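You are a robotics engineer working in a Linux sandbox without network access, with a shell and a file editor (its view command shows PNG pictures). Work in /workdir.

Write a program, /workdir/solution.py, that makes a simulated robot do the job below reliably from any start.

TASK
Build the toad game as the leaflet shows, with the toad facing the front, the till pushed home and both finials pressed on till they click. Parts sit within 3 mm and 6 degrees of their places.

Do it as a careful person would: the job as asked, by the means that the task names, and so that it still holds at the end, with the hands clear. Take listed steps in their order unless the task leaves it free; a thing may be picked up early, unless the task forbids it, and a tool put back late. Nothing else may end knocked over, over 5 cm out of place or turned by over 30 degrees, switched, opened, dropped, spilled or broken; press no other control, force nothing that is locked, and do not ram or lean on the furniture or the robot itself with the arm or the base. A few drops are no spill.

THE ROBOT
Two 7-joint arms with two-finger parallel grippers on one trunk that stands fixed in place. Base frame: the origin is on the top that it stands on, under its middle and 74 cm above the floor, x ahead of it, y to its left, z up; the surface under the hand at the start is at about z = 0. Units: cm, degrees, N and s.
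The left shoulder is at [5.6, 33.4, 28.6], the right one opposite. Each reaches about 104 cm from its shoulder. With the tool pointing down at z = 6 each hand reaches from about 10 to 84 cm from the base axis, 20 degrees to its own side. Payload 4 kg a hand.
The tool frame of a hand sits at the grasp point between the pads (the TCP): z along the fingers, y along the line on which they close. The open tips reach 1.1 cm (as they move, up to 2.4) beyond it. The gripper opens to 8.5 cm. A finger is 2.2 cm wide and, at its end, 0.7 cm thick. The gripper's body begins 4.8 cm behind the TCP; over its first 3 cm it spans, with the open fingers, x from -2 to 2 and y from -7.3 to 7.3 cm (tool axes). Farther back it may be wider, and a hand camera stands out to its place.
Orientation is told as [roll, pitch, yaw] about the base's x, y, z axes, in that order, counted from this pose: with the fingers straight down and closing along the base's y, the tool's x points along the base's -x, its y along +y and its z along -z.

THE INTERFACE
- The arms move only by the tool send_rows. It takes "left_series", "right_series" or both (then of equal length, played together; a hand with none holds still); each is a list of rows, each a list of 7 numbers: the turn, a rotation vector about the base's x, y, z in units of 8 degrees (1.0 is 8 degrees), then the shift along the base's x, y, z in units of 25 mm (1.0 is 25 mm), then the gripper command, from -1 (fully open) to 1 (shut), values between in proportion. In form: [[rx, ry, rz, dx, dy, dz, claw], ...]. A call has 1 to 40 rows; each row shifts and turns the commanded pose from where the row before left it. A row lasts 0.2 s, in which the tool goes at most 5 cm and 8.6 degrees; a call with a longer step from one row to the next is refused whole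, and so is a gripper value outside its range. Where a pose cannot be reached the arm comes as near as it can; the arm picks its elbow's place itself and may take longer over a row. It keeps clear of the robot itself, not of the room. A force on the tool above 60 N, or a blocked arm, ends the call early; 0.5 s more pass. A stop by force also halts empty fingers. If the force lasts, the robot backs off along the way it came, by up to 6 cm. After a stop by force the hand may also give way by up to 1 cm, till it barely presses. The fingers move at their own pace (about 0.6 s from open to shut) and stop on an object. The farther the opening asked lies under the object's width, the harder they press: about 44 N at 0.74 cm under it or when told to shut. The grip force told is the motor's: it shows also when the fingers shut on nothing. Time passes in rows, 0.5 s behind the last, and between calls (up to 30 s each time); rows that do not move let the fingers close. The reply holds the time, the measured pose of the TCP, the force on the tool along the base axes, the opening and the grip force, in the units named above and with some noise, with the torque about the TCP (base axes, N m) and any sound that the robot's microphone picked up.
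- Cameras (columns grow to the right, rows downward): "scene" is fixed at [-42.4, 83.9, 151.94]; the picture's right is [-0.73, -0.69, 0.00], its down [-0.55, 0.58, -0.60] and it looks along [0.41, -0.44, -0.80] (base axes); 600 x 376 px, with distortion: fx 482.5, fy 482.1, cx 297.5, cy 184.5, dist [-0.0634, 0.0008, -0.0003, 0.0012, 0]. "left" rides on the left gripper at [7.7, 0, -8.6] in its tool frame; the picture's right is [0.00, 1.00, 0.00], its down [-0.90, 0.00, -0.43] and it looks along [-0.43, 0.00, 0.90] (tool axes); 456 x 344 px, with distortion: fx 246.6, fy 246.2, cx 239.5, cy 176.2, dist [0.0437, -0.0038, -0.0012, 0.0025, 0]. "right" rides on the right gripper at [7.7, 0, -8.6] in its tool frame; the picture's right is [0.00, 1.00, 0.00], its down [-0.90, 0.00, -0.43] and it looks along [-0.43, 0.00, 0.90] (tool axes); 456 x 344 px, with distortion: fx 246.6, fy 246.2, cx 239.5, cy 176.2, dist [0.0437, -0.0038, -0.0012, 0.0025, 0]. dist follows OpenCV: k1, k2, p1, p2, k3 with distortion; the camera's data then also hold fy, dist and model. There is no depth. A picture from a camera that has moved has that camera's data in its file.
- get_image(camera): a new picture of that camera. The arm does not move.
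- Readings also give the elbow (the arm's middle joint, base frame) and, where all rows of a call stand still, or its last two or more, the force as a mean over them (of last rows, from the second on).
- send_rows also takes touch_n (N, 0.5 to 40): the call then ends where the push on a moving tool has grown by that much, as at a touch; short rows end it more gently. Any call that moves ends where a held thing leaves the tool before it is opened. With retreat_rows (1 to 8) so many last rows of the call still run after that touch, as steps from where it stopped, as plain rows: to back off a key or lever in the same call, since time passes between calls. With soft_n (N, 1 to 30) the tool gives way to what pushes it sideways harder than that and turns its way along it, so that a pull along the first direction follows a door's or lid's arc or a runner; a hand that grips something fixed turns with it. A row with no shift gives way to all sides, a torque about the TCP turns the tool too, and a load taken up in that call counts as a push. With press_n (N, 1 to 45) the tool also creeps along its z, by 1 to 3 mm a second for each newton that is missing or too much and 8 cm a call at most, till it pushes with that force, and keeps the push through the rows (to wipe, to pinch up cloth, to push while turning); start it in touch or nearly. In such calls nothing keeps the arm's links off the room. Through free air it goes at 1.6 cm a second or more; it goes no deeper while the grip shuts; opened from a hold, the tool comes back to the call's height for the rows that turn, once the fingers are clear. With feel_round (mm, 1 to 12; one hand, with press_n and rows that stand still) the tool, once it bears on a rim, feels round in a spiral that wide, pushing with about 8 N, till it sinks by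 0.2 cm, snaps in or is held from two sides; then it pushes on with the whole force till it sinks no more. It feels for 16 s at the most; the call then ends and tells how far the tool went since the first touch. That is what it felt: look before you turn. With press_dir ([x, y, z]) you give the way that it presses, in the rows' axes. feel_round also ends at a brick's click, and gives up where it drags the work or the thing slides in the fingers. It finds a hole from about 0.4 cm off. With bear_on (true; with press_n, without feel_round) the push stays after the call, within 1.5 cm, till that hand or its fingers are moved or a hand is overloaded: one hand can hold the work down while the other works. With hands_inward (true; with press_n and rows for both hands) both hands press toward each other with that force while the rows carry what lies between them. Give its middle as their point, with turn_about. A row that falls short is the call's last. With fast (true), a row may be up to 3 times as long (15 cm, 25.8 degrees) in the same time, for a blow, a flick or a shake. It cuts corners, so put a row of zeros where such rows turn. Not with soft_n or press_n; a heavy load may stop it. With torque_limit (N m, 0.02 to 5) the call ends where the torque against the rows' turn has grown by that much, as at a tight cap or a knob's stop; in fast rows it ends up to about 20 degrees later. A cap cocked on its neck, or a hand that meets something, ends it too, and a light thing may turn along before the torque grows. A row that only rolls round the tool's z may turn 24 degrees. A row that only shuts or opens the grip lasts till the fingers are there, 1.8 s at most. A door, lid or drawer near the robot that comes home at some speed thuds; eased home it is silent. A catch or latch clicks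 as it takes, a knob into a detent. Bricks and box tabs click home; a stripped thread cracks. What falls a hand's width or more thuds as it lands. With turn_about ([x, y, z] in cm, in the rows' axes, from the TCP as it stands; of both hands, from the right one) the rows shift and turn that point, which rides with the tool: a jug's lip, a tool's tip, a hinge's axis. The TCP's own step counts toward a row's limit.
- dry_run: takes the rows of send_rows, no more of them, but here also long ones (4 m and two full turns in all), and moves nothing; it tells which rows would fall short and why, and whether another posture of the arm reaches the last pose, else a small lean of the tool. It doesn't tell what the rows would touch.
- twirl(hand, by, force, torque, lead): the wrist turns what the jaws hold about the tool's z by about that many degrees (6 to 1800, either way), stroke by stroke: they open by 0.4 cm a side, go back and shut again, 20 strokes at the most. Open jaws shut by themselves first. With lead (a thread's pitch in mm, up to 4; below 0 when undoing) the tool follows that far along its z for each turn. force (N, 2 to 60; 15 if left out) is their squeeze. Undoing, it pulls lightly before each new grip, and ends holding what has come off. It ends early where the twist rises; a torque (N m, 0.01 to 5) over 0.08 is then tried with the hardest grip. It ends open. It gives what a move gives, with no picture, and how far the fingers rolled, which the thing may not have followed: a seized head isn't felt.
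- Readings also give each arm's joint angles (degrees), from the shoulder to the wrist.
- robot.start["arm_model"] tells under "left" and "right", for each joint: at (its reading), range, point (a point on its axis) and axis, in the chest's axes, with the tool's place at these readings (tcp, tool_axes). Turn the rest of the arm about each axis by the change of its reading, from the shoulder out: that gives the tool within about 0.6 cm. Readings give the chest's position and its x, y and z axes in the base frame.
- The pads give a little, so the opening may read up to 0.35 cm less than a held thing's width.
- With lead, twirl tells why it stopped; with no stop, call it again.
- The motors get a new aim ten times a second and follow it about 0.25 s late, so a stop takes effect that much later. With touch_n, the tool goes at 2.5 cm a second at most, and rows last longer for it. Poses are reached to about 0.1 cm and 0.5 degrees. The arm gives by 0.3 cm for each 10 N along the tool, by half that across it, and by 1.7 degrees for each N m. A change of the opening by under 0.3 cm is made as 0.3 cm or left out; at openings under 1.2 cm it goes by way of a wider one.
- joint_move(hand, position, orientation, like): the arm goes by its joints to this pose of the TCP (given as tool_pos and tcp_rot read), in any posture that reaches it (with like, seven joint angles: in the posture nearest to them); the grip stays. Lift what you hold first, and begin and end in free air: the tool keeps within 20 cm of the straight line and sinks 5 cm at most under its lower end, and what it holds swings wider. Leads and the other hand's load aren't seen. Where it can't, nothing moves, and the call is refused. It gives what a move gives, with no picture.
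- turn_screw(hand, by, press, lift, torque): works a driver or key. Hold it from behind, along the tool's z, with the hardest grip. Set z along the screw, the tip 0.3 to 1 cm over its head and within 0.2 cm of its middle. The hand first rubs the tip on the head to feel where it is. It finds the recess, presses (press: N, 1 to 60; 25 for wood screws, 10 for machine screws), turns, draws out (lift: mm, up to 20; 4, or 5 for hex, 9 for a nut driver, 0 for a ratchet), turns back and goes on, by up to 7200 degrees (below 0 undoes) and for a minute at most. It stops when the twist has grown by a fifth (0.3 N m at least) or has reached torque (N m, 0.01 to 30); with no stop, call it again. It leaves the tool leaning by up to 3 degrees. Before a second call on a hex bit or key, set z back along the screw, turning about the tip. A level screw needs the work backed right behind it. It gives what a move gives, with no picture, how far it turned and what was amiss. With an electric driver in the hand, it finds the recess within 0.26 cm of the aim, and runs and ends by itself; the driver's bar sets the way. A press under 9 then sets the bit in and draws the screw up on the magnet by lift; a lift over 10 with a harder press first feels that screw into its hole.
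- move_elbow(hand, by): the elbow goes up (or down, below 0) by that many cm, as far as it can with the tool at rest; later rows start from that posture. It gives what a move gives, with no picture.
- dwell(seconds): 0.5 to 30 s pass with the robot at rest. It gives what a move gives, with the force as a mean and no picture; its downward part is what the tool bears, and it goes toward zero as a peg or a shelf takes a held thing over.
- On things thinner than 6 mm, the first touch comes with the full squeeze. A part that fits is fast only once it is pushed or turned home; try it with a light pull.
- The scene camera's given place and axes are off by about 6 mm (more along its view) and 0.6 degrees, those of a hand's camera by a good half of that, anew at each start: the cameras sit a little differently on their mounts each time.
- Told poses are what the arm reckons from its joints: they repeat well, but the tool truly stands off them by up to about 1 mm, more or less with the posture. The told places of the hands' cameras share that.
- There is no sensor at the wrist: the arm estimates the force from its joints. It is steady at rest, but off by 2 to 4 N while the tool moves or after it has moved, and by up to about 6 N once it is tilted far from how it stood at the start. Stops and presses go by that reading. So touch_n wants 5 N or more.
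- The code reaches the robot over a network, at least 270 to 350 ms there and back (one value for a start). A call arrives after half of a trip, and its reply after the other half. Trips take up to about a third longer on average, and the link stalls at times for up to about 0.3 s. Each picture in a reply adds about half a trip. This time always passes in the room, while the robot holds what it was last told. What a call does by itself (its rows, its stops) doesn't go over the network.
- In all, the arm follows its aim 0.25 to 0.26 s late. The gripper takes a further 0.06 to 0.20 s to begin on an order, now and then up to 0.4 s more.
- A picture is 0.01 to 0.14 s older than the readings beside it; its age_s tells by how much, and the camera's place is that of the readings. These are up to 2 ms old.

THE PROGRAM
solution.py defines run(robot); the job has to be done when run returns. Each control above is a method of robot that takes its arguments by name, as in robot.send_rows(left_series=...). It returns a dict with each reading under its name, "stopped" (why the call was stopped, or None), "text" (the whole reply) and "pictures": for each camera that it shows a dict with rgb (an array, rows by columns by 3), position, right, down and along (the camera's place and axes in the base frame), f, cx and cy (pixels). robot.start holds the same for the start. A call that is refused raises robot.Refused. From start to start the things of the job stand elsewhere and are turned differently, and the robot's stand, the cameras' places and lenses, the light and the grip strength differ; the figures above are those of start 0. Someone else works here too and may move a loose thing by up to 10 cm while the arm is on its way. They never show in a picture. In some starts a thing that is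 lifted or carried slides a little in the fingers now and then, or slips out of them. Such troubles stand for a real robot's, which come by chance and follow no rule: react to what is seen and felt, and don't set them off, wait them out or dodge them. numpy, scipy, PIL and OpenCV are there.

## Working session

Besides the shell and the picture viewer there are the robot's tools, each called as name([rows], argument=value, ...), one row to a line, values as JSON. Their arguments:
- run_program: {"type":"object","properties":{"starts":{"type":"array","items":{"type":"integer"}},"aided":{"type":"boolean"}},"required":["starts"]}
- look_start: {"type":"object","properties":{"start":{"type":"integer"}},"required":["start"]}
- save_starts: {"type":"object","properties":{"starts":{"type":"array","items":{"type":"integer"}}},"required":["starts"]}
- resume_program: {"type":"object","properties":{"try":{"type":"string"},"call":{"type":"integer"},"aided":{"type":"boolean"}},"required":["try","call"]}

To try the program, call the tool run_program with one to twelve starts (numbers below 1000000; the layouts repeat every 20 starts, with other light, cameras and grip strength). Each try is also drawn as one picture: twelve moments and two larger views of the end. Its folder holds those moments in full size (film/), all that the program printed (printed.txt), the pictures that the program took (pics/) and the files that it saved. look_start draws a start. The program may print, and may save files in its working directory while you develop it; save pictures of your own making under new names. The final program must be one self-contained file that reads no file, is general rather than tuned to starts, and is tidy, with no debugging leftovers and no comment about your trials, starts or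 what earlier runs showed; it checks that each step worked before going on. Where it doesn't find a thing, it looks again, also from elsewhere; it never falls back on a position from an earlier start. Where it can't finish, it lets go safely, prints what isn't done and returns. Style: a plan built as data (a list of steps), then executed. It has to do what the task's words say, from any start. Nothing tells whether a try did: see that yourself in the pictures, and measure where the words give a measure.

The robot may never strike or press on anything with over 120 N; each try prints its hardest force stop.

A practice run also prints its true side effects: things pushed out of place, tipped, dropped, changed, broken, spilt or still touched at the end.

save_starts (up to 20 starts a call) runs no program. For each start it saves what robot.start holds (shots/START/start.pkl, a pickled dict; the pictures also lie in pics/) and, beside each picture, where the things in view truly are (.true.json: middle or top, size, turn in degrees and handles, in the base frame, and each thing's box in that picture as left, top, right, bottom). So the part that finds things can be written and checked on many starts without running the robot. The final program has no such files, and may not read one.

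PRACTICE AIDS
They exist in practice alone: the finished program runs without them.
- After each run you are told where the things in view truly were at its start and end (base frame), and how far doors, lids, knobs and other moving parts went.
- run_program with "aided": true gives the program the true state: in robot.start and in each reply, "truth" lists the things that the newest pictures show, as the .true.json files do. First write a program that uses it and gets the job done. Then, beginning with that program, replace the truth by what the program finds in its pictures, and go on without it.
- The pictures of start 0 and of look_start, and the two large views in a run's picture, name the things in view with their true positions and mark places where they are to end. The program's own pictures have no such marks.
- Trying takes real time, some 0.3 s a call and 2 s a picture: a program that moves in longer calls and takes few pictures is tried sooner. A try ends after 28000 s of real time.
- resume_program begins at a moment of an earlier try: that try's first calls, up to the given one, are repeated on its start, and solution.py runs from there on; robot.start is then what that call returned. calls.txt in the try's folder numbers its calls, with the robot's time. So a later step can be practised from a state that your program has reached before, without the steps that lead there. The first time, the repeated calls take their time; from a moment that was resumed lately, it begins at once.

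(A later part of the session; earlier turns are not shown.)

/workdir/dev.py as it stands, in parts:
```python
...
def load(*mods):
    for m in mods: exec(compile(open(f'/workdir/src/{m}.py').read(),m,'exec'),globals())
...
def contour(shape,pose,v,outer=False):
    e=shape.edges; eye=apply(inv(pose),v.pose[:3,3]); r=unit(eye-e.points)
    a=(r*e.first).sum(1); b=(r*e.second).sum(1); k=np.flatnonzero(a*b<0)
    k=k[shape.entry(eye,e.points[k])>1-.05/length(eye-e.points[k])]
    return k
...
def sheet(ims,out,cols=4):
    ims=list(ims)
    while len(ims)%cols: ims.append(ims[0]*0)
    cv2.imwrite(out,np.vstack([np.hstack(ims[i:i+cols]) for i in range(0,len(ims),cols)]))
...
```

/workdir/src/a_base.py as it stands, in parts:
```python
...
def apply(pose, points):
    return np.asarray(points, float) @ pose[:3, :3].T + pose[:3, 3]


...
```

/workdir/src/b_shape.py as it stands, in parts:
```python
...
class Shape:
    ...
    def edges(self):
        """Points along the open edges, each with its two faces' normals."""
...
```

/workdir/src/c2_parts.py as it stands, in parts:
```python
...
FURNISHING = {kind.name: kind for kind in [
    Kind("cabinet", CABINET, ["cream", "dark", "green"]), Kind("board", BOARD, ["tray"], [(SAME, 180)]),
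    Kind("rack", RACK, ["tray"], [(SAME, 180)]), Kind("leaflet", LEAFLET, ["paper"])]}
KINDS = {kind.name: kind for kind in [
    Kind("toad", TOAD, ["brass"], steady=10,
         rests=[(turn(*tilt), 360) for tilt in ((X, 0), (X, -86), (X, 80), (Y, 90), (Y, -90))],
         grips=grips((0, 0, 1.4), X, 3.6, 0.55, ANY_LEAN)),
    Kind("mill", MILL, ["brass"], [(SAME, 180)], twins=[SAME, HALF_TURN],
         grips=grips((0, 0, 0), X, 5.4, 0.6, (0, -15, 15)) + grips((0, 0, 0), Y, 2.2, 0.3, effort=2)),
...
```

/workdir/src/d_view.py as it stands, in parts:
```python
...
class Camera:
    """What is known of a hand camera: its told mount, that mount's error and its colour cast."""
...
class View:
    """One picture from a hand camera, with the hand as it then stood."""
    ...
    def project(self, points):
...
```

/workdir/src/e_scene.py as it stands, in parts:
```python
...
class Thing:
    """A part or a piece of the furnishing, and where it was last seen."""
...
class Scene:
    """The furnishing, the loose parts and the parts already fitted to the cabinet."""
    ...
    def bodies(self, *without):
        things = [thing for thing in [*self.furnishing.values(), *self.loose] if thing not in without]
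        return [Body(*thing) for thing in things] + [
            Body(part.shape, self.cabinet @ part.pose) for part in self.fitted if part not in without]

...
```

```bash
cd /workdir && cat src/n_job.py
```

```text
# ---------------------------------------------------------------------------
# The job
# ---------------------------------------------------------------------------

TOUCH = 7           # the force that counts as a touch
CLEAR_HEIGHT = 34   # a height at which the hand is over everything
AIRSPACE = Shape(1.5, green=[box((-11, 11), (-9, 9), (0, 16.5))])


def overhead(point, height, yaw):
    return shift(np.clip(point[0], 22, 52), point[1], height) @ turn(Z, yaw) @ DOWN


class Workshop:
    """The two arms and what they know of the table: moving about and looking."""

    def __init__(self, robot):
        self.robot, self.scene = robot, Scene()
        self.arms = self.right, self.left = Arm(robot, "right"), Arm(robot, "left")

    def crossing_height(self, arm, path):
        """The least height at which the hand and its part pass well over everything along a path."""
        if len(self.scene.furnishing) < len(FURNISHING):
            return CLEAR_HEIGHT - 8
        obstacles = self.scene.bodies(arm.part) + [Body(AIRSPACE, self.scene.cabinet)]
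        load = [Body(shape, SAME) for shape in gripper_shapes(round(max(arm.gap, arm.opening), 1))]
        load += [Body(arm.part.shape, inv(arm.grip.tool))] if arm.part else []
        for height in range(8, CLEAR_HEIGHT, 2):
            movers = [Body(shape, raised(tool, height) @ place) for tool in path[::2] + path[-1:] for shape, place in load]
            if min(lowest(*body) for body in movers) > 3 and clearance(movers, obstacles, 2.1) > 2:
                return height
        return CLEAR_HEIGHT

    def transit(self, arm, goal):
        """Takes a hand straight up, across and straight down to a pose."""
        path, posture = arm.swing(goal)
        height = self.crossing_height(arm, path)
        path = [raised(pose, height) for pose in path]
        easy = not arm.twisted()
        if easy:
            rise = between(arm.tool, path[0], 3.5) + path[:1] if path[0][2, 3] > arm.tool[2, 3] + 0.3 else []
            easy = arm.play(rise + path[1:]) and not arm.cramped(posture)
            if arm.stopped:
                raise Setback(f"the {arm.side} arm met something")
        if not easy:
            arm.glide(raised(arm.tool, CLEAR_HEIGHT))
            arm.rearrange(raised(goal, CLEAR_HEIGHT), posture)
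        if not arm.at(goal):
            arm.go(goal)

    def park(self, arm):
        if not arm.parked:
            poses = [overhead((33, 50 * arm.outward), 36, yaw) for yaw in range(0, 360, 45)]
            self.transit(arm, min(poses, key=lambda pose: arm.strain(pose) + apart(arm.tool, pose)[1] / 90))
            arm.parked = True

    def give_turn(self, arm):
        """Clears the table's airspace for one arm."""
        self.park(self.left if arm is self.right else self.right)
        arm.parked = False

    def view(self, arm, point, height, yaw):
        arm.opening = arm.opening if arm.part else OPEN
        self.transit(arm, overhead(point, height, yaw))
        return arm.look()

    def looker(self, point):
        """The arm that is to look at a place."""
        near = [arm for arm in self.arms if arm.outward * point[1] > -15]
        arm = min(near, key=lambda arm: (arm.parked, -arm.outward * point[1]))
        self.give_turn(arm)
        return arm

    def survey(self):
        """Finds the furnishing, calibrates each hand's camera on the cabinet and finds the parts."""
        overviews = {self.right: self.view(self.right, (34, -22), 42, 0), self.left: self.view(self.left, (34, 28), 42, 0)}
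        views = list(overviews.values())
        if not self.scene.find_furnishing(FURNISHING["cabinet"], views):
            self.find_cabinet()
        for arm, tray in (self.left, "rack"), (self.right, "board"):
            self.give_turn(arm)
            self.calibrate(arm, overviews[arm])
            for name in "board", "rack", "leaflet":
                self.scene.find_furnishing(FURNISHING[name], views)
            if tray in self.scene.furnishing:
                self.explore(self.scene.furnishing[tray].middle, [overviews[arm]])
        self.search()

    def calibrate(self, arm, overview):
        cabinet = self.scene.furnishing["cabinet"]
        for _ in range(3):
            views = [overview] + [self.view(arm, cabinet.middle + 2 * turn(Z, yaw)[:3, 0], 26, yaw) for yaw in (-90, 180)]
            if calibrate(arm.camera, views, cabinet):
                return
            self.find_cabinet()
            self.give_turn(arm)
            overview = self.view(arm, cabinet.middle, 38, 0)
        raise Setback("the cabinet can't be measured")

    def find_cabinet(self):
        """Looks for the cabinet from higher up, from more and more places."""
        known, views = self.scene.furnishing.get("cabinet"), []
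        for point in [known.middle if known else (32, 5), (32, 5), (32, -12), (32, 24)]:
            arm = self.looker(point)
            views += [self.view(arm, point, 38, yaw) for yaw in (-90, 180)]
            if self.scene.find_furnishing(FURNISHING["cabinet"], views):
                self.scene.refine(self.scene.furnishing["cabinet"], views)
                return
        raise Setback("the cabinet can't be found")

    def explore(self, point, earlier=()):
        """Looks at a place from two sides, forgets the parts that are gone from there and adds those not known."""
        arm, scene = self.looker(point), self.scene
        height = 25 + scene.ground(point) / 2
        views = [self.view(arm, point, height, yaw) for yaw in ((180, 90) if arm is self.left else (180, -30))]
        scene.loose = [part for part in scene.loose if not part.lost and not scene.gone(part, views)]
        known = list(scene.loose)
        views += earlier
        scene.find_parts(views, point, 22)
        for part in scene.loose[len(known):]:
            scene.refine(part, views)
            while part.shape is BACK_WALL and not scene.find_sun(part, views) and len(views) < 6:
                yaw = heading(part.pose[:3, 1]) + 180 * len(views)
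                views.append(self.view(arm, part.middle - 8 * turn(Z, yaw)[:3, 0], height, yaw))

    def search(self, wanted=None):
        """Looks for the parts that aren't where they were: there first, then all over the table."""
        places = [part.middle for part in self.scene.loose if part.lost]
        self.scene.loose = [part for part in self.scene.loose if not part.lost]
        start = places[0] if places else np.zeros(3)
        grid = [np.array((x, y, 0.0)) for x in (24, 44) for y in range(-44, 45, 22)]
        for point in places + sorted(grid, key=lambda point: length(point - start)):
            if self.scene.missing():
                self.explore(point)

    def track_cabinet(self, view):
        cabinet = self.scene.furnishing["cabinet"]
        pose, found = settle(cabinet, [view], (0.3, 0.3, 0, 0, 0, 1.5), self.scene.bodies(cabinet), (7, 3, 1.5))
        if found.support < 0.35:
            cabinet.lost = True
            raise Setback("the cabinet isn't where it was")
        cabinet.pose = pose

    def track_part(self, arm, view):
        """Measures how the part lies between the fingers."""
        part, held = arm.part, inv(arm.grip.tool)
        pads = (0, 0, fingertip(arm.grip.width) - 0.6)
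        found = measure(part.shape, [view], lambda values, view: view.tool @ about(pads, small_motion(values)) @ held,
                        (0.15, 0.08, 0.03, 0.3, 1.0, 0.6), self.scene.bodies(part))
        arm.grip = arm.grip._replace(tool=inv(about(pads, small_motion(found.values)) @ held))
        return found


class Builder(Workshop):
    """Carries out the steps of the plan."""

    def planner(self, part, step, cabinet=None):
        return Planner(self.scene, self.arms, part, step, self.scene.cabinet if cabinet is None else cabinet)

    def install(self, step):
        """Gets a part into its seat, whatever it takes; False if it won't go."""
        for _ in range(12):
            try:
                self.regain()
                arm = next((arm for arm in self.arms if arm.part), None) or self.fetch(step)
                if self.deliver(arm, step):
                    return True
            except (Setback, self.robot.Refused) as setback:
                print(f"{step.name}: {setback}")
        return False

    def regain(self):
        """Finds again what has been moved or has fallen."""
        if self.scene.furnishing["cabinet"].lost:
            self.find_cabinet()
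        if any(part.lost for part in self.scene.loose):
            self.search()

    def fetch(self, step):
        """Picks up a part for a step; gives the arm that holds it."""
        planners = [self.planner(part, step) for part in self.scene.loose if part.kind is step.kind]
        if not planners:
            self.search()
            raise Setback("the part wasn't in sight")
        if not planners[0].can_seat():
            self.make_room(planners[0].part, step)
            raise Setback("the cabinet had to be moved")
        for carries in 1, 2, 3:
            if carry := cheapest(planner.carry(planner.part.pose, carries) for planner in planners):
                self.pick_up(carry)
                return carry.arm
        raise Setback("the part can't be reached")

    def pick_up(self, carry):
        arm, part, grip = carry.arm, carry.part, carry.grip
        part.pose = carry.source.pose
        self.give_turn(arm)
        arm.opening = OPEN
        self.transit(arm, shift(0, 0, 8) @ part.pose @ grip.tool)
        self.confirm(part, arm.look())
        tool = part.pose @ grip.tool
        tips = lowest(gripper_shapes(round(carry.source.opening, 1))[0], tool)
        above = min(apply(part.pose, part.shape.corners)[:, 2].max() - tips + 0.6, 8)
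        arm.set_fingers(carry.source.opening)
        arm.close_in(shift(0, 0, above) @ tool)
        arm.glide(tool, 0.5, touch_n=TOUCH + 1)
        if arm.stopped and not arm.at(tool):
            arm.glide(tool, 0.3, touch_n=TOUCH + 1)
        if apart(arm.tool, tool)[0] < 0.25:
            arm.set_fingers(SHUT)
        if abs(arm.gap - grip.width + 0.05) > 0.22:
            part.lost = True
            arm.set_fingers(carry.source.opening)
            arm.glide(shift(0, 0, 8) @ arm.tool)
            raise Setback(f"the fingers missed the {part.kind.name}")
        miss = apply(inv(tool), arm.tool[:3, 3]) * (1, 0, 1)
        arm.part, arm.grip = part, grip._replace(tool=grip.tool @ shift(miss))
        arm.go(shift(0, 0, 2.5) @ arm.tool, 0.7)

    def confirm(self, part, view):
        """Measures a part from close by, and makes sure that it and its neighbours haven't been moved."""
        before = part.pose
        for other in self.scene.loose:
            other.lost = length(other.middle - part.middle) < 16 and self.scene.gone(other, [view])
        support = self.scene.refine(part, [view])
        distance, angle = apart(before, part.pose)
        part.lost |= support < 0.2 or distance > 0.5
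        if any(other.lost for other in self.scene.loose):
            raise Setback("a part has been moved")

    def deliver(self, arm, step):
        """Takes the part in a hand on toward its seat; True once it is in."""
        part = arm.part
        planner = self.planner(part, step)
        target = next(filter(None, (planner.onward(arm, arm.grip, carries) for carries in (1, 2, 3))), None)
        if target and target.seated:
            seat = inv(self.scene.cabinet) @ target.pose
            if (self.slide_in if part.shape is TILL else self.lower_in)(arm, step, seat):
                self.release(arm, target.opening)
                self.scene.loose.remove(part)
                self.scene.fitted.append(Thing(part.kind, seat))
                self.finish(arm, step, self.scene.fitted[-1])
                return True
            target = None
        self.set_down(arm, target or self.planner(part, step).staging(arm, arm.grip, 0))
        return False

    def release(self, arm, opening):
        arm.part = None
        arm.set_fingers(opening)

    def set_down(self, arm, target):
        if not target:
            raise Setback("there is no place to set the part down")
        part, tool = arm.part, target.pose @ arm.grip.tool
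        self.transit(arm, shift(0, 0, 2) @ tool)
        arm.glide(shift(0, 0, -0.8) @ tool, 0.4, touch_n=TOUCH)
        self.release(arm, target.opening)
        arm.go(shift(0, 0, 7) @ arm.tool, 1.5)
        part.lost = True

    def aim(self, arm, seat, offset):
        """The tool's pose that puts the part in its seat, but for an offset in the cabinet's frame."""
        return self.scene.cabinet @ shift(offset) @ seat @ arm.grip.tool

    def sight(self, arm):
        view = arm.look()
        self.track_cabinet(view)
        self.track_part(arm, view)

    def short_by(self, arm, seat, direction):
        """How far the part in the hand still is from its seat along a direction of the cabinet."""
        part = inv(self.scene.cabinet) @ arm.tool @ inv(arm.grip.tool)
        return (seat - part)[:3, 3] @ unit(direction)

    def lower_in(self, arm, step, seat):
        """Lines the part up over its seat by sight and lowers it; True if it went in."""
        depth, rest = -step.way_in[2], 0.6 if arm.part.shape is FINIAL else 0.25
        self.transit(arm, self.aim(arm, seat, max(depth + 2, 18.5 - seat[2, 3]) * Z))
        if seat[2, 3] + depth < POST_TOP:
            self.sight(arm)
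        for attempt in range(3):
            arm.go(self.aim(arm, seat, (depth + 1.2) * Z))
            self.sight(arm)
            arm.close_in(self.aim(arm, seat, (depth + GAP) * Z))
            for _ in range(3):
                before = self.short_by(arm, seat, -Z)
                arm.glide(self.aim(arm, seat, -0.5 * Z), 0.4, touch_n=TOUCH)
                left = self.short_by(arm, seat, -Z)
                if left < rest or before - left < 0.1:
                    break
            if left >= rest:
                arm.play([arm.tool] * 3, press_n=10, feel_round=3)
                arm.glide(self.aim(arm, seat, -0.5 * Z), 0.4, touch_n=TOUCH)
            if self.short_by(arm, seat, -Z) < rest:
                return True
            arm.go(shift(0, 0, depth + 1.2 - self.short_by(arm, seat, -Z)) @ arm.tool, 1)
        return False

    def slide_in(self, arm, step, seat):
        """Lines the till up before its opening by sight and slides it in; True if it went in."""
        outside = -step.way_in - GAP * Y
        self.transit(arm, self.aim(arm, seat, outside + 14 * Z))
        self.sight(arm)
        for attempt in range(3):
            arm.go(self.aim(arm, seat, outside + 2 * Z))
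            arm.glide(self.aim(arm, seat, outside), 0.5, touch_n=TOUCH)
            self.sight(arm)
            arm.close_in(self.aim(arm, seat, outside))
            arm.glide(self.aim(arm, seat, outside + 1.3 * Y), 0.2, touch_n=5)
            self.sight(arm)
            if self.short_by(arm, seat, Y) < step.way_in[1] - 0.4:
                arm.glide(self.aim(arm, seat, 0 * Y), 0.4, touch_n=TOUCH)
                self.sight(arm)
                if self.short_by(arm, seat, Y) < 1.5:
                    return True
            arm.go(self.aim(arm, seat, outside), 0.5)
        return False

    def finish(self, arm, step, part):
        """Presses home what has to be pressed, and takes the hand away."""
        if part.shape is FINIAL:
            self.press_finial(arm, part)
        if part.shape is TILL:
            self.push_till(arm, part)
        arm.go(shift(0, 0, 3) @ arm.tool, 0.8)
        arm.go(raised(arm.tool, 24))
        arm.set_fingers(OPEN)
        view = arm.look()
        self.track_cabinet(view)
        return view

    def press_finial(self, arm, finial):
        top = self.scene.cabinet @ finial.pose @ shift(0, 0, 3.25 + fingertip(SHUT))
        pressing = shift(top[:3, 3] - arm.tool[:3, 3]) @ arm.tool
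        arm.go(shift(0, 0, 1.3) @ pressing, 1)
        arm.set_fingers(SHUT)
        arm.glide(shift(0, 0, -0.4) @ pressing, 0.3, touch_n=TOUCH)
        arm.play([arm.tool] * 10, press_n=45)
        arm.glide(shift(0, 0, 1) @ pressing, 0.5)
        arm.glide(shift(0, 0, -0.4) @ pressing, 0.3, touch_n=TOUCH)

    def push_till(self, arm, till):
        inward = self.scene.cabinet[:3, 1]
        arm.go(shift(-2.2 * inward) @ arm.tool, 0.8)
        arm.set_fingers(SHUT)
        for _ in range(5):
            arm.glide(shift(0.45 * inward) @ arm.tool, 0.15, touch_n=12)
        arm.go(shift(-inward) @ arm.tool, 0.8)

    def make_room(self, till, step):
        """Pushes the cabinet back a little, if something stands in the till's way."""
        scene = self.scene
        for distance in np.arange(1, 4.6, 0.5):
            planner = self.planner(till, step, scene.cabinet @ shift(0, distance, 0))
            if clearance([Body(CABINET, planner.cabinet)], planner.around, 1) > 0.3 and planner.can_seat():
                break
        else:
            raise Setback("there is no room at the seat")
        pushers = [(arm, scene.cabinet @ shift(0, -10.1, 4.7 + fingertip(OPEN)) @ turn(Z, yaw) @ DOWN)
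                   for arm in self.arms for yaw in (-90, 90)]
        arm, tool = min(pushers, key=lambda pusher: pusher[0].strain(pusher[1]) + pusher[0].parked
                        - 10 * room([shift(-0.8 * scene.cabinet[:3, 1]) @ pusher[1]], OPEN, planner.around))
        inward = scene.cabinet[:3, 1]
        self.give_turn(arm)
        arm.opening = OPEN
        self.transit(arm, shift(10 * Z - 0.8 * inward) @ tool)
        self.track_cabinet(arm.look())
        arm.go(shift(-0.8 * inward) @ tool, 0.5, touch_n=TOUCH + 3)
        arm.glide(shift((distance + 0.2) * inward) @ tool, 0.3, touch_n=25)
        arm.go(shift(-0.8 * inward) @ arm.tool)
        arm.go(shift(0, 0, 10) @ arm.tool)
        scene.furnishing["cabinet"].lost = True


def run(robot):
    builder = Builder(robot)
    builder.survey()
    for step in PLAN:
        if not builder.install(step):
            print("Not done:", step.name)
    for arm in builder.arms:
        builder.park(arm)
```

```bash
cd /workdir && sed -n 150,330p runs/007_start3/printed.txt | cut -c1-260
```

```text
204#101 r close_in<lower_in 1  [30.02 6.21 12.26] e [-0.03 0.03 0.01] 0.5 F [2 0 -1] g 1.39 
205#102 r close_in<lower_in 1  [29.98 6.28 12.29] e [0.01 -0.04 -0.02] 0.3 F [2 0 -2] g 1.39 
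206#103 r close_in<lower_in 1  [30.00 6.22 12.28] e [-0.01 0.02 -0.01] 0.5 F [2 -1 -1] g 1.39 
206#103    short_by 0.96 (0.0s)
207#104 r lower_in<deliver 4 {'touch_n': 7} [30.02 6.23 12.15] e [-0.03 0.01 -1.33] 0.5 F [2 -2 -0] g 1.39 TOUCH
207#104    short_by 0.83 (0.0s)
207#104    short_by 0.83 (0.0s)
209#105 r lower_in<deliver 4 {'touch_n': 7} [30.02 6.27 12.15] e [-0.03 -0.03 -1.33] 0.4 F [1 -1 -0] g 1.39 TOUCH
209#105    short_by 0.83 (0.0s)
220#106 r lower_in<deliver 3 {'press_n': 10, 'feel_round': 3} [30.05 6.12 11.55] e [-0.03 0.15 0.60] 1.0 F [2 -0 -1] g 1.39  the right tool went since the first touch: [0.03, -0.13, -0.61] stopped in row 3 (right hand): it sank and bears again, or is held from
222#107 r lower_in<deliver 2 {'touch_n': 7} [30.04 6.12 11.55] e [-0.05 0.12 -0.73] 0.6 F [1 -0 -1] g 1.39 TOUCH
222#107    short_by 0.23 (0.0s)
223#108 r set_fingers<release 1  [30.04 6.12 11.55] e [0.00 0.00 0.00] 0.0 F [2 -0 -1] g 3.04 
225#109 r finish<deliver 4  [30.05 6.12 14.53] e [-0.01 0.00 0.02] 0.1 F [3 0 -1] g 3.04 
226#110 r finish<deliver 3  [30.07 6.11 24.02] e [-0.02 0.01 -0.02] 0.1 F [2 1 -0] g 3.04 
227#111 r set_fingers<finish 1  [30.07 6.10 24.03] e [0.00 0.01 -0.01] 0.1 F [2 1 -0] g 8.51 
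227#112 LOOK 25 r finish<deliver 
227#112    measure cabinet track_cabinet<finish [-0.02 0.03 0.00 0.00 0.00 0.09] sd [0.01 0.01 0.00 0.00 0.00 0.07] sup 0.91
227#112    install ======== left bridge True (2.1s)
235#113 r transit<pick_up 26  [34.99 -25.35 13.59] e [0.14 -0.12 0.06] 0.4 F [0 2 -0] g 8.51 q [4 15 -13 127 5 38 150] 
235#114 LOOK 26 r pick_up<fetch 
235#114    measure bridge refine<confirm [-0.02 -0.02 0.00 0.00 0.00 -0.54] sd [0.03 0.01 0.00 0.00 0.00 0.37] sup 0.81
237#115 r set_fingers<pick_up 1  [35.00 -25.32 13.61] e [-0.01 -0.03 -0.02] 0.3 F [0 2 0] g 2.97 
239#116 r close_in<pick_up 5  [35.06 -25.44 7.60] e [0.05 -0.05 -0.03] 0.1 F [2 1 -1] g 2.97 
240#117 r close_in<pick_up 1  [35.16 -25.51 7.52] e [-0.05 0.02 0.05] 0.2 F [3 0 -1] g 2.97 
241#118 r close_in<pick_up 1  [35.14 -25.53 7.55] e [-0.03 0.04 0.02] 0.4 F [3 0 -1] g 2.97 
242#119 r pick_up<fetch 4 {'touch_n': 8} [35.04 -25.45 5.68] e [0.07 -0.04 -0.03] 0.3 F [2 0 -1] g 2.97 
244#120 r set_fingers<pick_up 1  [35.03 -25.45 5.67] e [0.01 0.00 0.01] 0.0 F [2 0 -1] g 1.39 
245#121 r pick_up<fetch 4  [35.01 -25.44 8.20] e [0.02 -0.01 -0.03] 0.0 F [2 0 -2] g 1.39 
252#122 r transit<lower_in 31  [41.53 3.09 23.99] e [0.10 -0.15 0.01] 0.4 F [3 0 -3] g 1.39 q [51 30 9 79 -5 71 -56] 
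253#123 r transit<lower_in 1  [41.66 2.87 23.27] e [-0.03 0.07 0.10] 0.1 F [1 1 -1] g 1.39 q [51 30 9 80 -5 70 -56] 
253#124 LOOK 27 r sight<lower_in held true-believed (tool) [0.05 0.01 0.01] tilt 0 yaw 164.0 vs -15.6
253#124    measure cabinet track_cabinet<sight [0.02 -0.01 0.00 0.00 0.00 -0.10] sd [0.01 0.01 0.00 0.00 0.00 0.08] sup 0.78
253#124    measure bridge track_part<sight [-0.08 0.06 0.00 0.20 -0.15 -0.42] sd [0.04 0.01 0.03 0.23 0.96 0.33] sup 0.94
255#125 r lower_in<deliver 3  [41.74 2.94 13.16] e [-0.01 0.03 -0.09] 0.3 F [3 -0 0] g 1.39 
255#126 LOOK 28 r sight<lower_in held true-believed (tool) [0.16 -0.08 0.37] tilt 3 yaw 164.0 vs -15.6
255#126    measure cabinet track_cabinet<sight [-0.01 0.01 0.00 0.00 0.00 -0.08] sd [0.01 0.01 0.00 0.00 0.00 0.10] sup 0.65
255#126    measure bridge track_part<sight [0.20 0.02 0.01 0.11 0.38 -0.28] sd [0.04 0.01 0.03 0.23 0.96 0.36] sup 0.85
257#127 r close_in<lower_in 1  [41.52 3.09 12.32] e [0.02 -0.04 -0.08] 0.1 F [2 -1 1] g 1.39 
258#128 r close_in<lower_in 1  [41.52 3.09 12.32] e [0.02 -0.04 -0.08] 0.2 F [2 -1 2] g 1.39 
259#129 r close_in<lower_in 1  [41.52 3.12 12.33] e [0.02 -0.07 -0.09] 0.4 F [1 0 4] g 1.39 
259#129    short_by 1.04 (0.0s)
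260#130 r lower_in<deliver 4 {'touch_n': 7} [41.52 3.10 12.23] e [0.02 -0.05 -1.44] 0.5 F [1 0 -1] g 1.39 TOUCH
260#130    short_by 0.94 (0.0s)
260#130    short_by 0.94 (0.0s)
262#131 r lower_in<deliver 4 {'touch_n': 7} [41.62 3.03 12.24] e [-0.08 0.02 -1.45] 0.1 F [1 0 0] g 1.39 TOUCH
262#131    short_by 0.95 (0.0s)
269#132 r lower_in<deliver 3 {'press_n': 10, 'feel_round': 3} [41.61 3.07 11.71] e [0.01 -0.04 0.53] 1.8 F [2 0 0] g 1.39  the right tool went since the first touch: [-0.01, 0.06, -0.52] stopped in row 3 (right hand): it sank and bears again, or is held from t
271#133 r lower_in<deliver 3 {'touch_n': 7} [41.68 3.04 11.69] e [-0.14 0.01 -0.90] 0.9 F [2 1 1] g 1.39 TOUCH
271#133    short_by 0.40 (0.0s)
271#133    short_by 0.40 (0.0s)
272#134 r lower_in<deliver 2  [41.57 3.13 13.07] e [0.11 -0.09 0.02] 0.1 F [2 1 -0] g 1.39 
273#135 r lower_in<deliver 1  [41.62 3.04 13.10] e [-0.08 0.01 -0.01] 0.2 F [2 0 -1] g 1.39 
273#136 LOOK 29 r sight<lower_in held true-believed (tool) [-0.10 -0.09 0.29] tilt 2 yaw 164.0 vs -15.7
273#136    measure cabinet track_cabinet<sight [0.01 -0.02 0.00 0.00 0.00 -0.04] sd [0.01 0.01 0.00 0.00 0.00 0.11] sup 0.64
273#136    measure bridge track_part<sight [-0.04 -0.00 0.00 -0.15 -0.11 0.12] sd [0.05 0.01 0.03 0.23 0.96 0.35] sup 0.79
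275#137 r close_in<lower_in 1  [41.53 3.01 12.23] e [0.04 -0.00 0.01] 0.2 F [1 0 0] g 1.39 
276#138 r close_in<lower_in 1  [41.52 3.01 12.24] e [0.05 -0.00 -0.00] 0.1 F [1 -0 -0] g 1.39 
277#139 r close_in<lower_in 1  [41.67 2.96 12.20] e [-0.10 0.05 0.04] 0.2 F [1 0 -1] g 1.39 
277#139    short_by 0.91 (0.0s)
278#140 r lower_in<deliver 4 {'touch_n': 7} [41.74 2.93 11.62] e [-0.17 0.08 -0.83] 0.5 F [3 -1 1] g 1.39 TOUCH
278#140    short_by 0.33 (0.0s)
278#140    short_by 0.33 (0.0s)
280#141 r lower_in<deliver 3 {'touch_n': 7} [41.73 2.96 11.63] e [-0.16 0.05 -0.84] 0.3 F [2 -1 -0] g 1.39 TOUCH
280#141    short_by 0.34 (0.0s)
297#142 r lower_in<deliver 3 {'press_n': 10, 'feel_round': 3} [41.91 2.81 11.57] e [-0.18 0.15 0.06] 1.7 F [-2 2 6] g 1.39  the right tool went since the first touch: [0.19, -0.15, -0.07]
299#143 r lower_in<deliver 3 {'touch_n': 7} [41.82 2.78 11.56] e [-0.25 0.23 -0.77] 0.8 F [2 -0 0] g 1.39 TOUCH
299#143    short_by 0.27 (0.0s)
299#143    short_by 0.27 (0.0s)
300#144 r lower_in<deliver 2  [41.85 2.76 13.08] e [-0.03 0.02 0.01] 0.0 F [2 -0 -2] g 1.39 
301#145 r lower_in<deliver 1  [41.56 2.98 13.02] e [0.01 0.03 0.07] 0.4 F [3 -1 -1] g 1.39 
301#146 LOOK 30 r sight<lower_in held true-believed (tool) [-0.07 -0.14 0.28] tilt 0 yaw 164.0 vs -15.9
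301#146    measure cabinet track_cabinet<sight [0.02 -0.08 0.00 0.00 0.00 -0.16] sd [0.01 0.01 0.00 0.00 0.00 0.08] sup 0.67
301#146    measure bridge track_part<sight [-0.13 -0.01 0.01 0.16 -0.26 -0.44] sd [0.04 0.01 0.03 0.22 0.95 0.36] sup 0.92
302#147 r close_in<lower_in 1  [41.76 2.88 12.24] e [-0.07 0.00 0.01] 0.4 F [1 -0 -0] g 1.39 
304#148 r close_in<lower_in 1  [41.59 2.94 12.29] e [0.10 -0.06 -0.04] 0.2 F [1 -1 -1] g 1.39 
304#149 r close_in<lower_in 1  [41.74 2.90 12.28] e [-0.05 -0.02 -0.03] 0.2 F [0 -0 -2] g 1.39 
304#149    short_by 0.98 (0.0s)
306#150 r lower_in<deliver 4 {'touch_n': 7} [41.78 2.91 12.17] e [-0.09 -0.03 -1.37] 0.2 F [1 -1 -0] g 1.39 TOUCH
306#150    short_by 0.87 (0.0s)
306#150    short_by 0.87 (0.0s)
307#151 r lower_in<deliver 4 {'touch_n': 7} [41.76 2.89 12.16] e [-0.07 -0.01 -1.36] 0.3 F [2 -1 0] g 1.39 TOUCH
307#151    short_by 0.86 (0.0s)
320#152 r lower_in<deliver 3 {'press_n': 10, 'feel_round': 3} [41.70 2.74 11.53] e [0.06 0.15 0.63] 1.3 F [2 1 1] g 1.39  the right tool went since the first touch: [-0.07, -0.16, -0.63] stopped in row 3 (right hand): it sank and bears again, or is held from t
321#153 r lower_in<deliver 2 {'touch_n': 7} [41.70 2.76 11.53] e [-0.01 0.12 -0.73] 0.4 F [3 2 -1] g 1.39 TOUCH
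321#153    short_by 0.23 (0.0s)
322#154 r set_fingers<release 1  [41.70 2.76 11.52] e [0.00 0.00 0.01] 0.0 F [2 2 -2] g 3.04 
324#155 r finish<deliver 4  [41.67 2.73 14.53] e [0.03 0.03 -0.01] 0.1 F [0 0 -0] g 3.04 
325#156 r finish<deliver 3  [41.73 2.74 24.01] e [-0.06 -0.01 -0.01] 0.0 F [2 0 -2] g 3.04 
327#157 r set_fingers<finish 1  [41.69 2.72 24.01] e [0.04 0.02 0.00] 0.4 F [1 1 -2] g 8.51 
327#158 LOOK 31 r finish<deliver 
327#158    measure cabinet track_cabinet<finish [-0.02 0.03 0.00 0.00 0.00 0.04] sd [0.01 0.01 0.00 0.00 0.00 0.08] sup 0.77
327#158    install ======== right bridge True (1.6s)
331#159 r transit<park 13  [32.94 -50.01 35.96] e [0.06 0.01 0.04] 0.3 F [-0 0 -1] g 8.51 q [4 0 38 97 -0 83 33] 
334#160 l transit<pick_up 13  [36.19 39.62 14.05] e [0.05 0.02 -0.00] 0.3 F [1 1 1] g 8.51 q [-23 16 -13 125 6 40 6] 
334#161 LOOK 32 l pick_up<fetch 
334#161    measure back wall refine<confirm [-0.20 -0.06 0.00 0.00 0.00 -0.13] sd [0.03 0.01 0.00 0.00 0.00 0.07] sup 0.77
337#162 l set_fingers<pick_up 1  [36.19 39.65 14.07] e [0.00 -0.03 -0.02] 0.1 F [-0 1 0] g 2.41 
338#163 l close_in<pick_up 2  [36.04 39.54 12.09] e [-0.00 0.03 0.03] 0.5 F [3 -1 0] g 2.41 
339#164 l close_in<pick_up 1  [36.06 39.51 12.09] e [-0.02 0.06 0.03] 0.4 F [0 -1 -0] g 2.41 
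340#165 l close_in<pick_up 1  [36.02 39.62 12.22] e [0.02 -0.05 -0.10] 0.5 F [1 -1 -1] g 2.41 
344#166 l pick_up<fetch 13 {'touch_n': 8} [36.04 39.59 6.00] e [-0.00 -0.02 0.05] 0.4 F [0 1 1] g 2.41 
345#167 l set_fingers<pick_up 1  [36.05 39.59 6.01] e [-0.01 0.00 -0.01] 0.0 F [0 1 1] g 0.79 
347#168 l pick_up<fetch 4  [36.03 39.58 8.57] e [0.02 0.01 -0.06] 0.1 F [-1 1 -1] g 0.79 
351#169 l transit<lower_in 15  [41.16 15.54 23.96] e [0.02 0.01 0.04] 0.2 F [0 1 -1] g 0.79 q [4 18 -30 101 10 64 -20] 
352#170 l lower_in<deliver 1  [41.17 15.57 21.35] e [0.01 -0.02 0.06] 0.4 F [-0 2 -0] g 0.79 
352#171 LOOK 33 l sight<lower_in held true-believed (tool) [0.07 0.16 0.06] tilt 0 yaw -16.0 vs -15.8
352#171    measure cabinet track_cabinet<sight [0.11 0.08 0.00 0.00 0.00 0.02] sd [0.01 0.01 0.00 0.00 0.00 0.06] sup 0.91
352#171    measure back wall track_part<sight [-0.22 0.12 0.00 -0.00 -0.30 -0.30] sd [0.05 0.01 0.03 0.09 0.86 0.17] sup 0.64
353#172 l close_in<lower_in 1  [41.43 15.69 20.67] e [0.10 0.00 -0.11] 0.3 F [-1 0 0] g 0.79 
354#173 l close_in<lower_in 1  [41.45 15.77 20.67] e [0.08 -0.08 -0.11] 0.5 F [-4 2 3] g 0.79 
355#174 l close_in<lower_in 1  [41.44 15.75 20.65] e [0.09 -0.06 -0.09] 0.3 F [-8 3 6] g 0.79 
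355#174    short_by 8.43 (0.0s)
357#175 l lower_in<deliver 23 {'touch_n': 7} [41.42 15.75 20.55] e [0.11 -0.06 -8.84] 0.5 F [-2 1 1] g 0.79 TOUCH
357#175    short_by 8.34 (0.0s)
364#176 l lower_in<deliver 3 {'press_n': 10, 'feel_round': 3} [40.80 15.67 18.97] e [0.62 0.08 1.58] 2.9 F [-1 0 -0] g 0.79  the left tool went since the first touch: [-0.63, -0.1, -1.57] stopped in row 3 (left hand): it sank and bears again, or is held from t
366#177 l lower_in<deliver 19 {'touch_n': 7} [40.80 15.67 18.97] e [0.73 0.02 -7.26] 3.0 F [-1 0 0] g 0.79 TOUCH
366#177    short_by 6.64 (0.0s)
366#177    short_by 6.64 (0.0s)
367#178 l lower_in<deliver 3  [40.76 15.66 21.50] e [0.04 0.01 0.03] 0.0 F [-1 0 1] g 0.79 
368#179 l lower_in<deliver 1  [41.53 15.68 21.39] e [-0.00 0.01 0.02] 0.4 F [0 -1 -2] g 0.79 
368#180 LOOK 34 l sight<lower_in held true-believed (tool) [0.20 0.05 0.09] tilt 4 yaw -16.0 vs -15.9
368#180    measure cabinet track_cabinet<sight [-0.00 -0.01 0.00 0.00 0.00 -0.02] sd [0.01 0.01 0.00 0.00 0.00 0.06] sup 0.89
368#180    measure back wall track_part<sight [-0.06 -0.00 -0.00 -0.32 1.35 -0.04] sd [0.04 0.01 0.03 0.09 0.56 0.17] sup 0.59
370#181 l close_in<lower_in 1  [41.59 15.66 20.58] e [0.03 -0.02 -0.02] 0.2 F [-2 1 -0] g 0.79 
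371#182 l close_in<lower_in 1  [41.71 15.69 20.61] e [-0.09 -0.05 -0.05] 0.2 F [-0 -0 0] g 0.79 
372#183 l close_in<lower_in 1  [41.62 15.65 20.61] e [0.00 -0.01 -0.05] 0.6 F [-2 -0 -0] g 0.79 
372#183    short_by 8.40 (0.0s)
373#184 l lower_in<deliver 23 {'touch_n': 7} [41.63 15.61 20.36] e [-0.01 0.03 -8.65] 0.4 F [0 1 -1] g 0.79 TOUCH
373#184    short_by 8.14 (0.0s)
373#184    short_by 8.14 (0.0s)
375#185 l lower_in<deliver 22 {'touch_n': 7} [41.54 15.62 19.91] e [0.08 0.02 -8.20] 0.5 F [-1 2 -0] g 0.79 TOUCH
375#185    short_by 7.69 (0.0s)
375#185    short_by 7.69 (0.0s)
376#186 l lower_in<deliver 21 {'touch_n': 7} [41.58 15.58 19.78] e [0.04 0.06 -8.07] 0.5 F [0 -0 0] g 0.79 TOUCH
376#186    short_by 7.56 (0.0s)
379#187 l lower_in<deliver 3 {'press_n': 10, 'feel_round': 3} [41.54 15.57 18.96] e [0.04 0.01 0.82] 3.1 F [-1 -0 0] g 0.79  the left tool went since the first touch: [-0.02, 0.03, -0.72] stopped in row 3 (left hand): it sank and bears again, or is held from t
381#188 l lower_in<deliver 19 {'touch_n': 7} [41.55 15.55 18.94] e [0.07 0.09 -7.23] 3.5 F [-2 0 0] g 0.79 TOUCH
381#188    short_by 6.59 (0.0s)
381#188    short_by 6.59 (0.0s)
382#189 l lower_in<deliver 3  [41.50 15.58 21.53] e [0.05 -0.03 0.02] 0.0 F [1 -1 -2] g 0.79 
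383#190 l lower_in<deliver 1  [41.69 15.67 21.46] e [-0.07 -0.03 -0.05] 0.3 F [-0 0 -1] g 0.79 
383#191 LOOK 35 l sight<lower_in held true-believed (tool) [0.20 0.03 0.29] tilt 12 yaw -16.0 vs -15.8
383#191    measure cabinet track_cabinet<sight [-0.00 -0.02 0.00 0.00 0.00 0.01] sd [0.01 0.01 0.00 0.00 0.00 0.06] sup 0.88
383#191    measure back wall track_part<sight [0.09 -0.04 -0.01 -0.80 0.78 -0.31] sd [0.05 0.02 0.03 0.10 0.68 0.20] sup 0.23
385#192 l close_in<lower_in 1  [41.42 15.62 20.50] e [0.12 -0.04 0.05] 0.3 F [-1 1 -1] g 0.79 
386#193 l close_in<lower_in 1  [41.65 15.56 20.51] e [-0.11 0.02 0.04] 0.3 F [1 0 -0] g 0.79 
387#194 l close_in<lower_in 1  [41.48 15.56 20.57] e [0.06 0.02 -0.02] 0.5 F [1 -0 -2] g 0.79 
387#194    short_by 8.37 (0.0s)
389#195 l lower_in<deliver 23 {'touch_n': 7} [41.50 15.52 19.41] e [0.04 0.06 -7.71] 0.4 F [-0 -1 0] g 0.79 TOUCH
389#195    short_by 7.22 (0.0s)
389#195    short_by 7.22 (0.0s)
390#196 l lower_in<deliver 20 {'touch_n': 7} [41.53 15.53 19.35] e [0.01 0.05 -7.65] 0.7 F [1 -0 -0] g 0.79 TOUCH
390#196    short_by 7.15 (0.0s)
397#197 l lower_in<deliver 3 {'press_n': 10, 'feel_round': 3} [41.31 15.31 18.26] e [0.22 0.22 1.09] 2.7 F [1 1 2] g 0.79  the left tool went since the first touch: [-0.25, -0.2, -0.91] stopped in row 3 (left hand): it sank and bears again, or is held from two
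398#198 l lower_in<deliver 17 {'touch_n': 7} [41.33 15.28 18.24] e [0.21 0.30 -6.54] 2.6 F [-1 2 -1] g 0.79 TOUCH
398#198    short_by 5.94 (0.0s)
398#198    short_by 5.94 (0.0s)
400#199 l lower_in<deliver 4  [41.32 15.26 21.58] e [0.01 0.02 -0.08] 0.1 F [-0 -0 -3] g 0.79 
back wall: there is no place to set the part down
402#200 l transit<lower_in 4  [41.51 15.63 25.92] e [0.03 -0.05 0.08] 0.4 F [-1 -0 -2] g 0.79 q [7 18 -26 96 9 70 -19] 
403#201 l transit<lower_in 1  [41.55 15.56 23.75] e [-0.01 0.02 -0.05] 0.3 F [2 1 -1] g 0.79 q [7 20 -26 98 10 66 -20] 
404#202 l lower_in<deliver 1  [41.53 15.59 21.34] e [0.01 -0.01 0.06] 0.6 F [1 1 -1] g 0.79 
404#203 LOOK 36 l sight<lower_in held true-believed (tool) [-0.01 0.16 0.45] tilt 18 yaw -16.0 vs -15.4
404#203    measure cabinet track_cabinet<sight [0.00 0.02 0.00 0.00 0.00 0.02] sd [0.01 0.01 0.00 0.00 0.00 0.06] sup 0.89
404#203    measure back wall track_part<sight [0.02 -0.01 0.00 0.04 -0.21 0.11] sd [0.06 0.01 0.03 0.10 0.71 0.17] sup 0.28
406#204 l close_in<lower_in 1  [41.54 15.59 20.54] e [-0.03 0.01 0.01] 0.5 F [0 1 -0] g 0.79 
407#205 l close_in<lower_in 1  [41.48 15.58 20.60] e [0.03 0.02 -0.05] 0.3 F [1 -0 -2] g 0.79 
408#206 l close_in<lower_in 1  [41.50 15.57 20.54] e [0.01 0.03 0.01] 0.3 F [0 1 -2] g 0.79 
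408#206    short_by 8.34 (0.0s)
410#207 l lower_in<deliver 23 {'touch_n': 7} [41.60 15.54 19.20] e [-0.09 0.06 -7.50] 0.3 F [2 -2 1] g 0.79 TOUCH
410#207    short_by 7.00 (0.0s)
410#207    short_by 7.00 (0.0s)
412#208 l lower_in<deliver 19 {'touch_n': 7} [41.74 15.50 18.67] e [-0.23 0.10 -6.97] 0.4 F [5 -0 1] g 0.79 TOUCH
412#208    short_by 6.47 (0.0s)
412#208    short_by 6.47 (0.0s)
413#209 l lower_in<deliver 18 {'touch_n': 7} [41.75 15.51 18.66] e [-0.24 0.09 -6.96] 0.4 F [4 -0 2] g 0.79 TOUCH
413#209    short_by 6.46 (0.0s)
420#210 l lower_in<deliver 3 {'press_n': 10, 'feel_round': 3} [41.74 15.38 17.90] e [0.01 0.13 0.76] 2.9 F [1 0 0] g 0.79  the left tool went since the first touch: [-0.02, -0.14, -0.77] stopped in row 3 (left hand): it sank and bears again, or is held from tw
421#211 l lower_in<deliver 16 {'touch_n': 7} [41.74 15.37 17.90] e [-0.23 0.23 -6.20] 2.9 F [1 1 -0] g 0.79 TOUCH
421#211    short_by 5.59 (0.0s)
```

```bash
cd /workdir && cat >> dev.py <<'EOF'

ALLK={**FURNISHING,**KINDS}
def PV(run,n):
    d=pickle.load(open(f'/workdir/runs/{run}/v{n:03d}.pkl','rb'))
    c=Camera.__new__(Camera); c.mount,c.error,c.cream=d['mount'],d['error'],d['cream']
    v=View(d['picture'],c,d['gap']); v.rgb=d['picture']['rgb']; v.name=str(n); v.d=d
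    sc=Scene()
    for k,T in d['things']:
        if k in FURNISHING: sc.furnishing[k]=Thing(ALLK[k],T)
        else: sc.loose.append(Thing(ALLK[k],T))
    sc.fitted=[Thing(ALLK[k],T) for k,T in d['fitted']]
    v.scene=sc; return v
def full(v,bodies=None,z=1.5,gain=.8):
    im=cv2.resize(v.rgb,None,fx=z,fy=z,interpolation=cv2.INTER_CUBIC)[...,::-1]
    im=np.ascontiguousarray((255*np.clip(im/max(1,np.percentile(im,99.8)),0,1)**gain).astype(np.uint8))
    for sh,T in (v.scene.bodies() if bodies is None else bodies):
        P=apply(T,sh.edges.points[contour(sh,T,v)]); P=P[(P-v.eye)@v.pose[:3,2]>1]
        for p in (v.project(P)+.5)*z-.5:
            cv2.circle(im,tuple(np.int32(p*8)),9,(255,40,0),-1,cv2.LINE_AA,3)
    cv2.putText(im,v.name,(3,14),0,.55,(0,255,255),1); return im
EOF
cat > t7.py <<'EOF'
from dev import *
run=sys.argv[1]; ns=eval(sys.argv[2])
sheet([full(PV(run,n),None if len(sys.argv)<4 else []) for n in ns],'tmp/a.png',2)
EOF
python t7.py 007_start3 "[32,33,34,35]"; grep -n "" runs/007_start1/printed.txt | grep -n "back wall" | head -20 | cut -c1-200
```

```text
19:19:37#14    find_parts back wall[34.0 39.5 5.0]/0 side wall[34.0 33.9 4.6]/0 side wall[33.9 28.4 4.6]/0 (1.5s)
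20:20:37#14    measure back wall refine<explore [0.08 -0.13 0.00 0.00 0.00 -0.11] sd [0.01 0.01 0.00 0.00 0.00 0.08] sup 0.86
38:38:68#25    find_parts back wall[34.1 39.4 5.0]/0 side wall[34.0 33.9 4.6]/0 side wall[34.0 28.3 4.6]/0 till[29.3 -17.4 2.3]/0 toad[36.8 -10.9 3.5]/0 mill[43.3 -10.3 1.9]/0 bridge[38.2 -23.3 2.7]/0
121:121:200#74    find_parts back wall[34.1 39.4 5.0]/0 side wall[34.0 33.9 4.6]/0 side wall[34.0 28.3 4.6]/0 till[29.2 -17.4 2.3]/0 mill[43.1 -10.4 1.9]/0 bridge[38.2 -23.2 2.7]/0 finial[44.6 -23.4 2
195:195:326#122    find_parts back wall[34.1 39.4 5.0]/0 side wall[34.0 33.9 4.6]/0 side wall[34.0 28.3 4.6]/0 till[29.2 -17.4 2.3]/0 mill[43.1 -10.4 1.9]/0 bridge[38.2 -23.2 2.7]/0 finial[44.6 -23.4 
296:296:444#190    find_parts back wall[34.1 39.4 5.0]/0 side wall[34.0 33.9 4.6]/0 side wall[34.0 28.3 4.6]/0 till[29.2 -17.4 2.3]/0 mill[43.1 -10.4 1.9]/0 bridge[38.2 -23.2 2.7]/0 finial[44.6 -23.4 
400:400:574#263    measure back wall refine<confirm [-0.30 0.03 0.00 0.00 0.00 -0.21] sd [0.04 0.01 0.00 0.00 0.00 0.06] sup 0.81
412:412:592#273    measure back wall track_part<sight [-0.04 -0.11 -0.01 -0.13 0.77 0.05] sd [0.03 0.03 0.03 0.28 0.53 0.10] sup 0.73
430:430:611#283    measure back wall track_part<sight [-0.06 -0.00 0.03 -0.01 -2.64 0.03] sd [0.11 0.03 0.03 0.28 0.57 0.09] sup 0.80
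451:451:630#294    measure back wall track_part<sight [0.00 0.01 0.01 0.02 -0.88 -0.10] sd [0.05 0.03 0.03 0.28 0.48 0.09] sup 0.73
466:466:back wall: there is no place to set the part down
472:472:651#306    measure back wall track_part<sight [0.33 -0.01 -0.00 -0.03 0.96 0.67] sd [0.05 0.03 0.03 0.29 0.93 0.19] sup 0.40
490:490:669#316    measure back wall track_part<sight [0.07 0.02 -0.02 0.04 1.31 -0.79] sd [0.06 0.03 0.03 0.28 0.52 0.08] sup 0.72
511:511:690#327    measure back wall track_part<sight [-0.11 0.01 0.02 0.02 -2.23 -0.22] sd [0.15 0.03 0.03 0.28 0.71 0.12] sup 0.61
526:526:back wall: there is no place to set the part down
532:532:714#339    measure back wall track_part<sight [0.03 -0.02 -0.00 -0.02 0.13 0.23] sd [0.05 0.03 0.03 0.28 0.53 0.10] sup 0.70
550:550:731#349    measure back wall track_part<sight [0.01 0.03 -0.01 0.05 0.86 -0.54] sd [0.15 0.03 0.03 0.29 0.94 0.22] sup 0.13
571:571:753#360    measure back wall track_part<sight [0.12 -0.09 -0.01 -0.13 0.24 0.23] sd [0.05 0.03 0.03 0.29 0.59 0.13] sup 0.27
589:589:back wall: there is no place to set the part down
595:595:776#373    measure back wall track_part<sight [0.04 -0.05 -0.01 -0.08 0.67 0.37] sd [0.05 0.03 0.03 0.29 0.69 0.15] sup 0.23
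```

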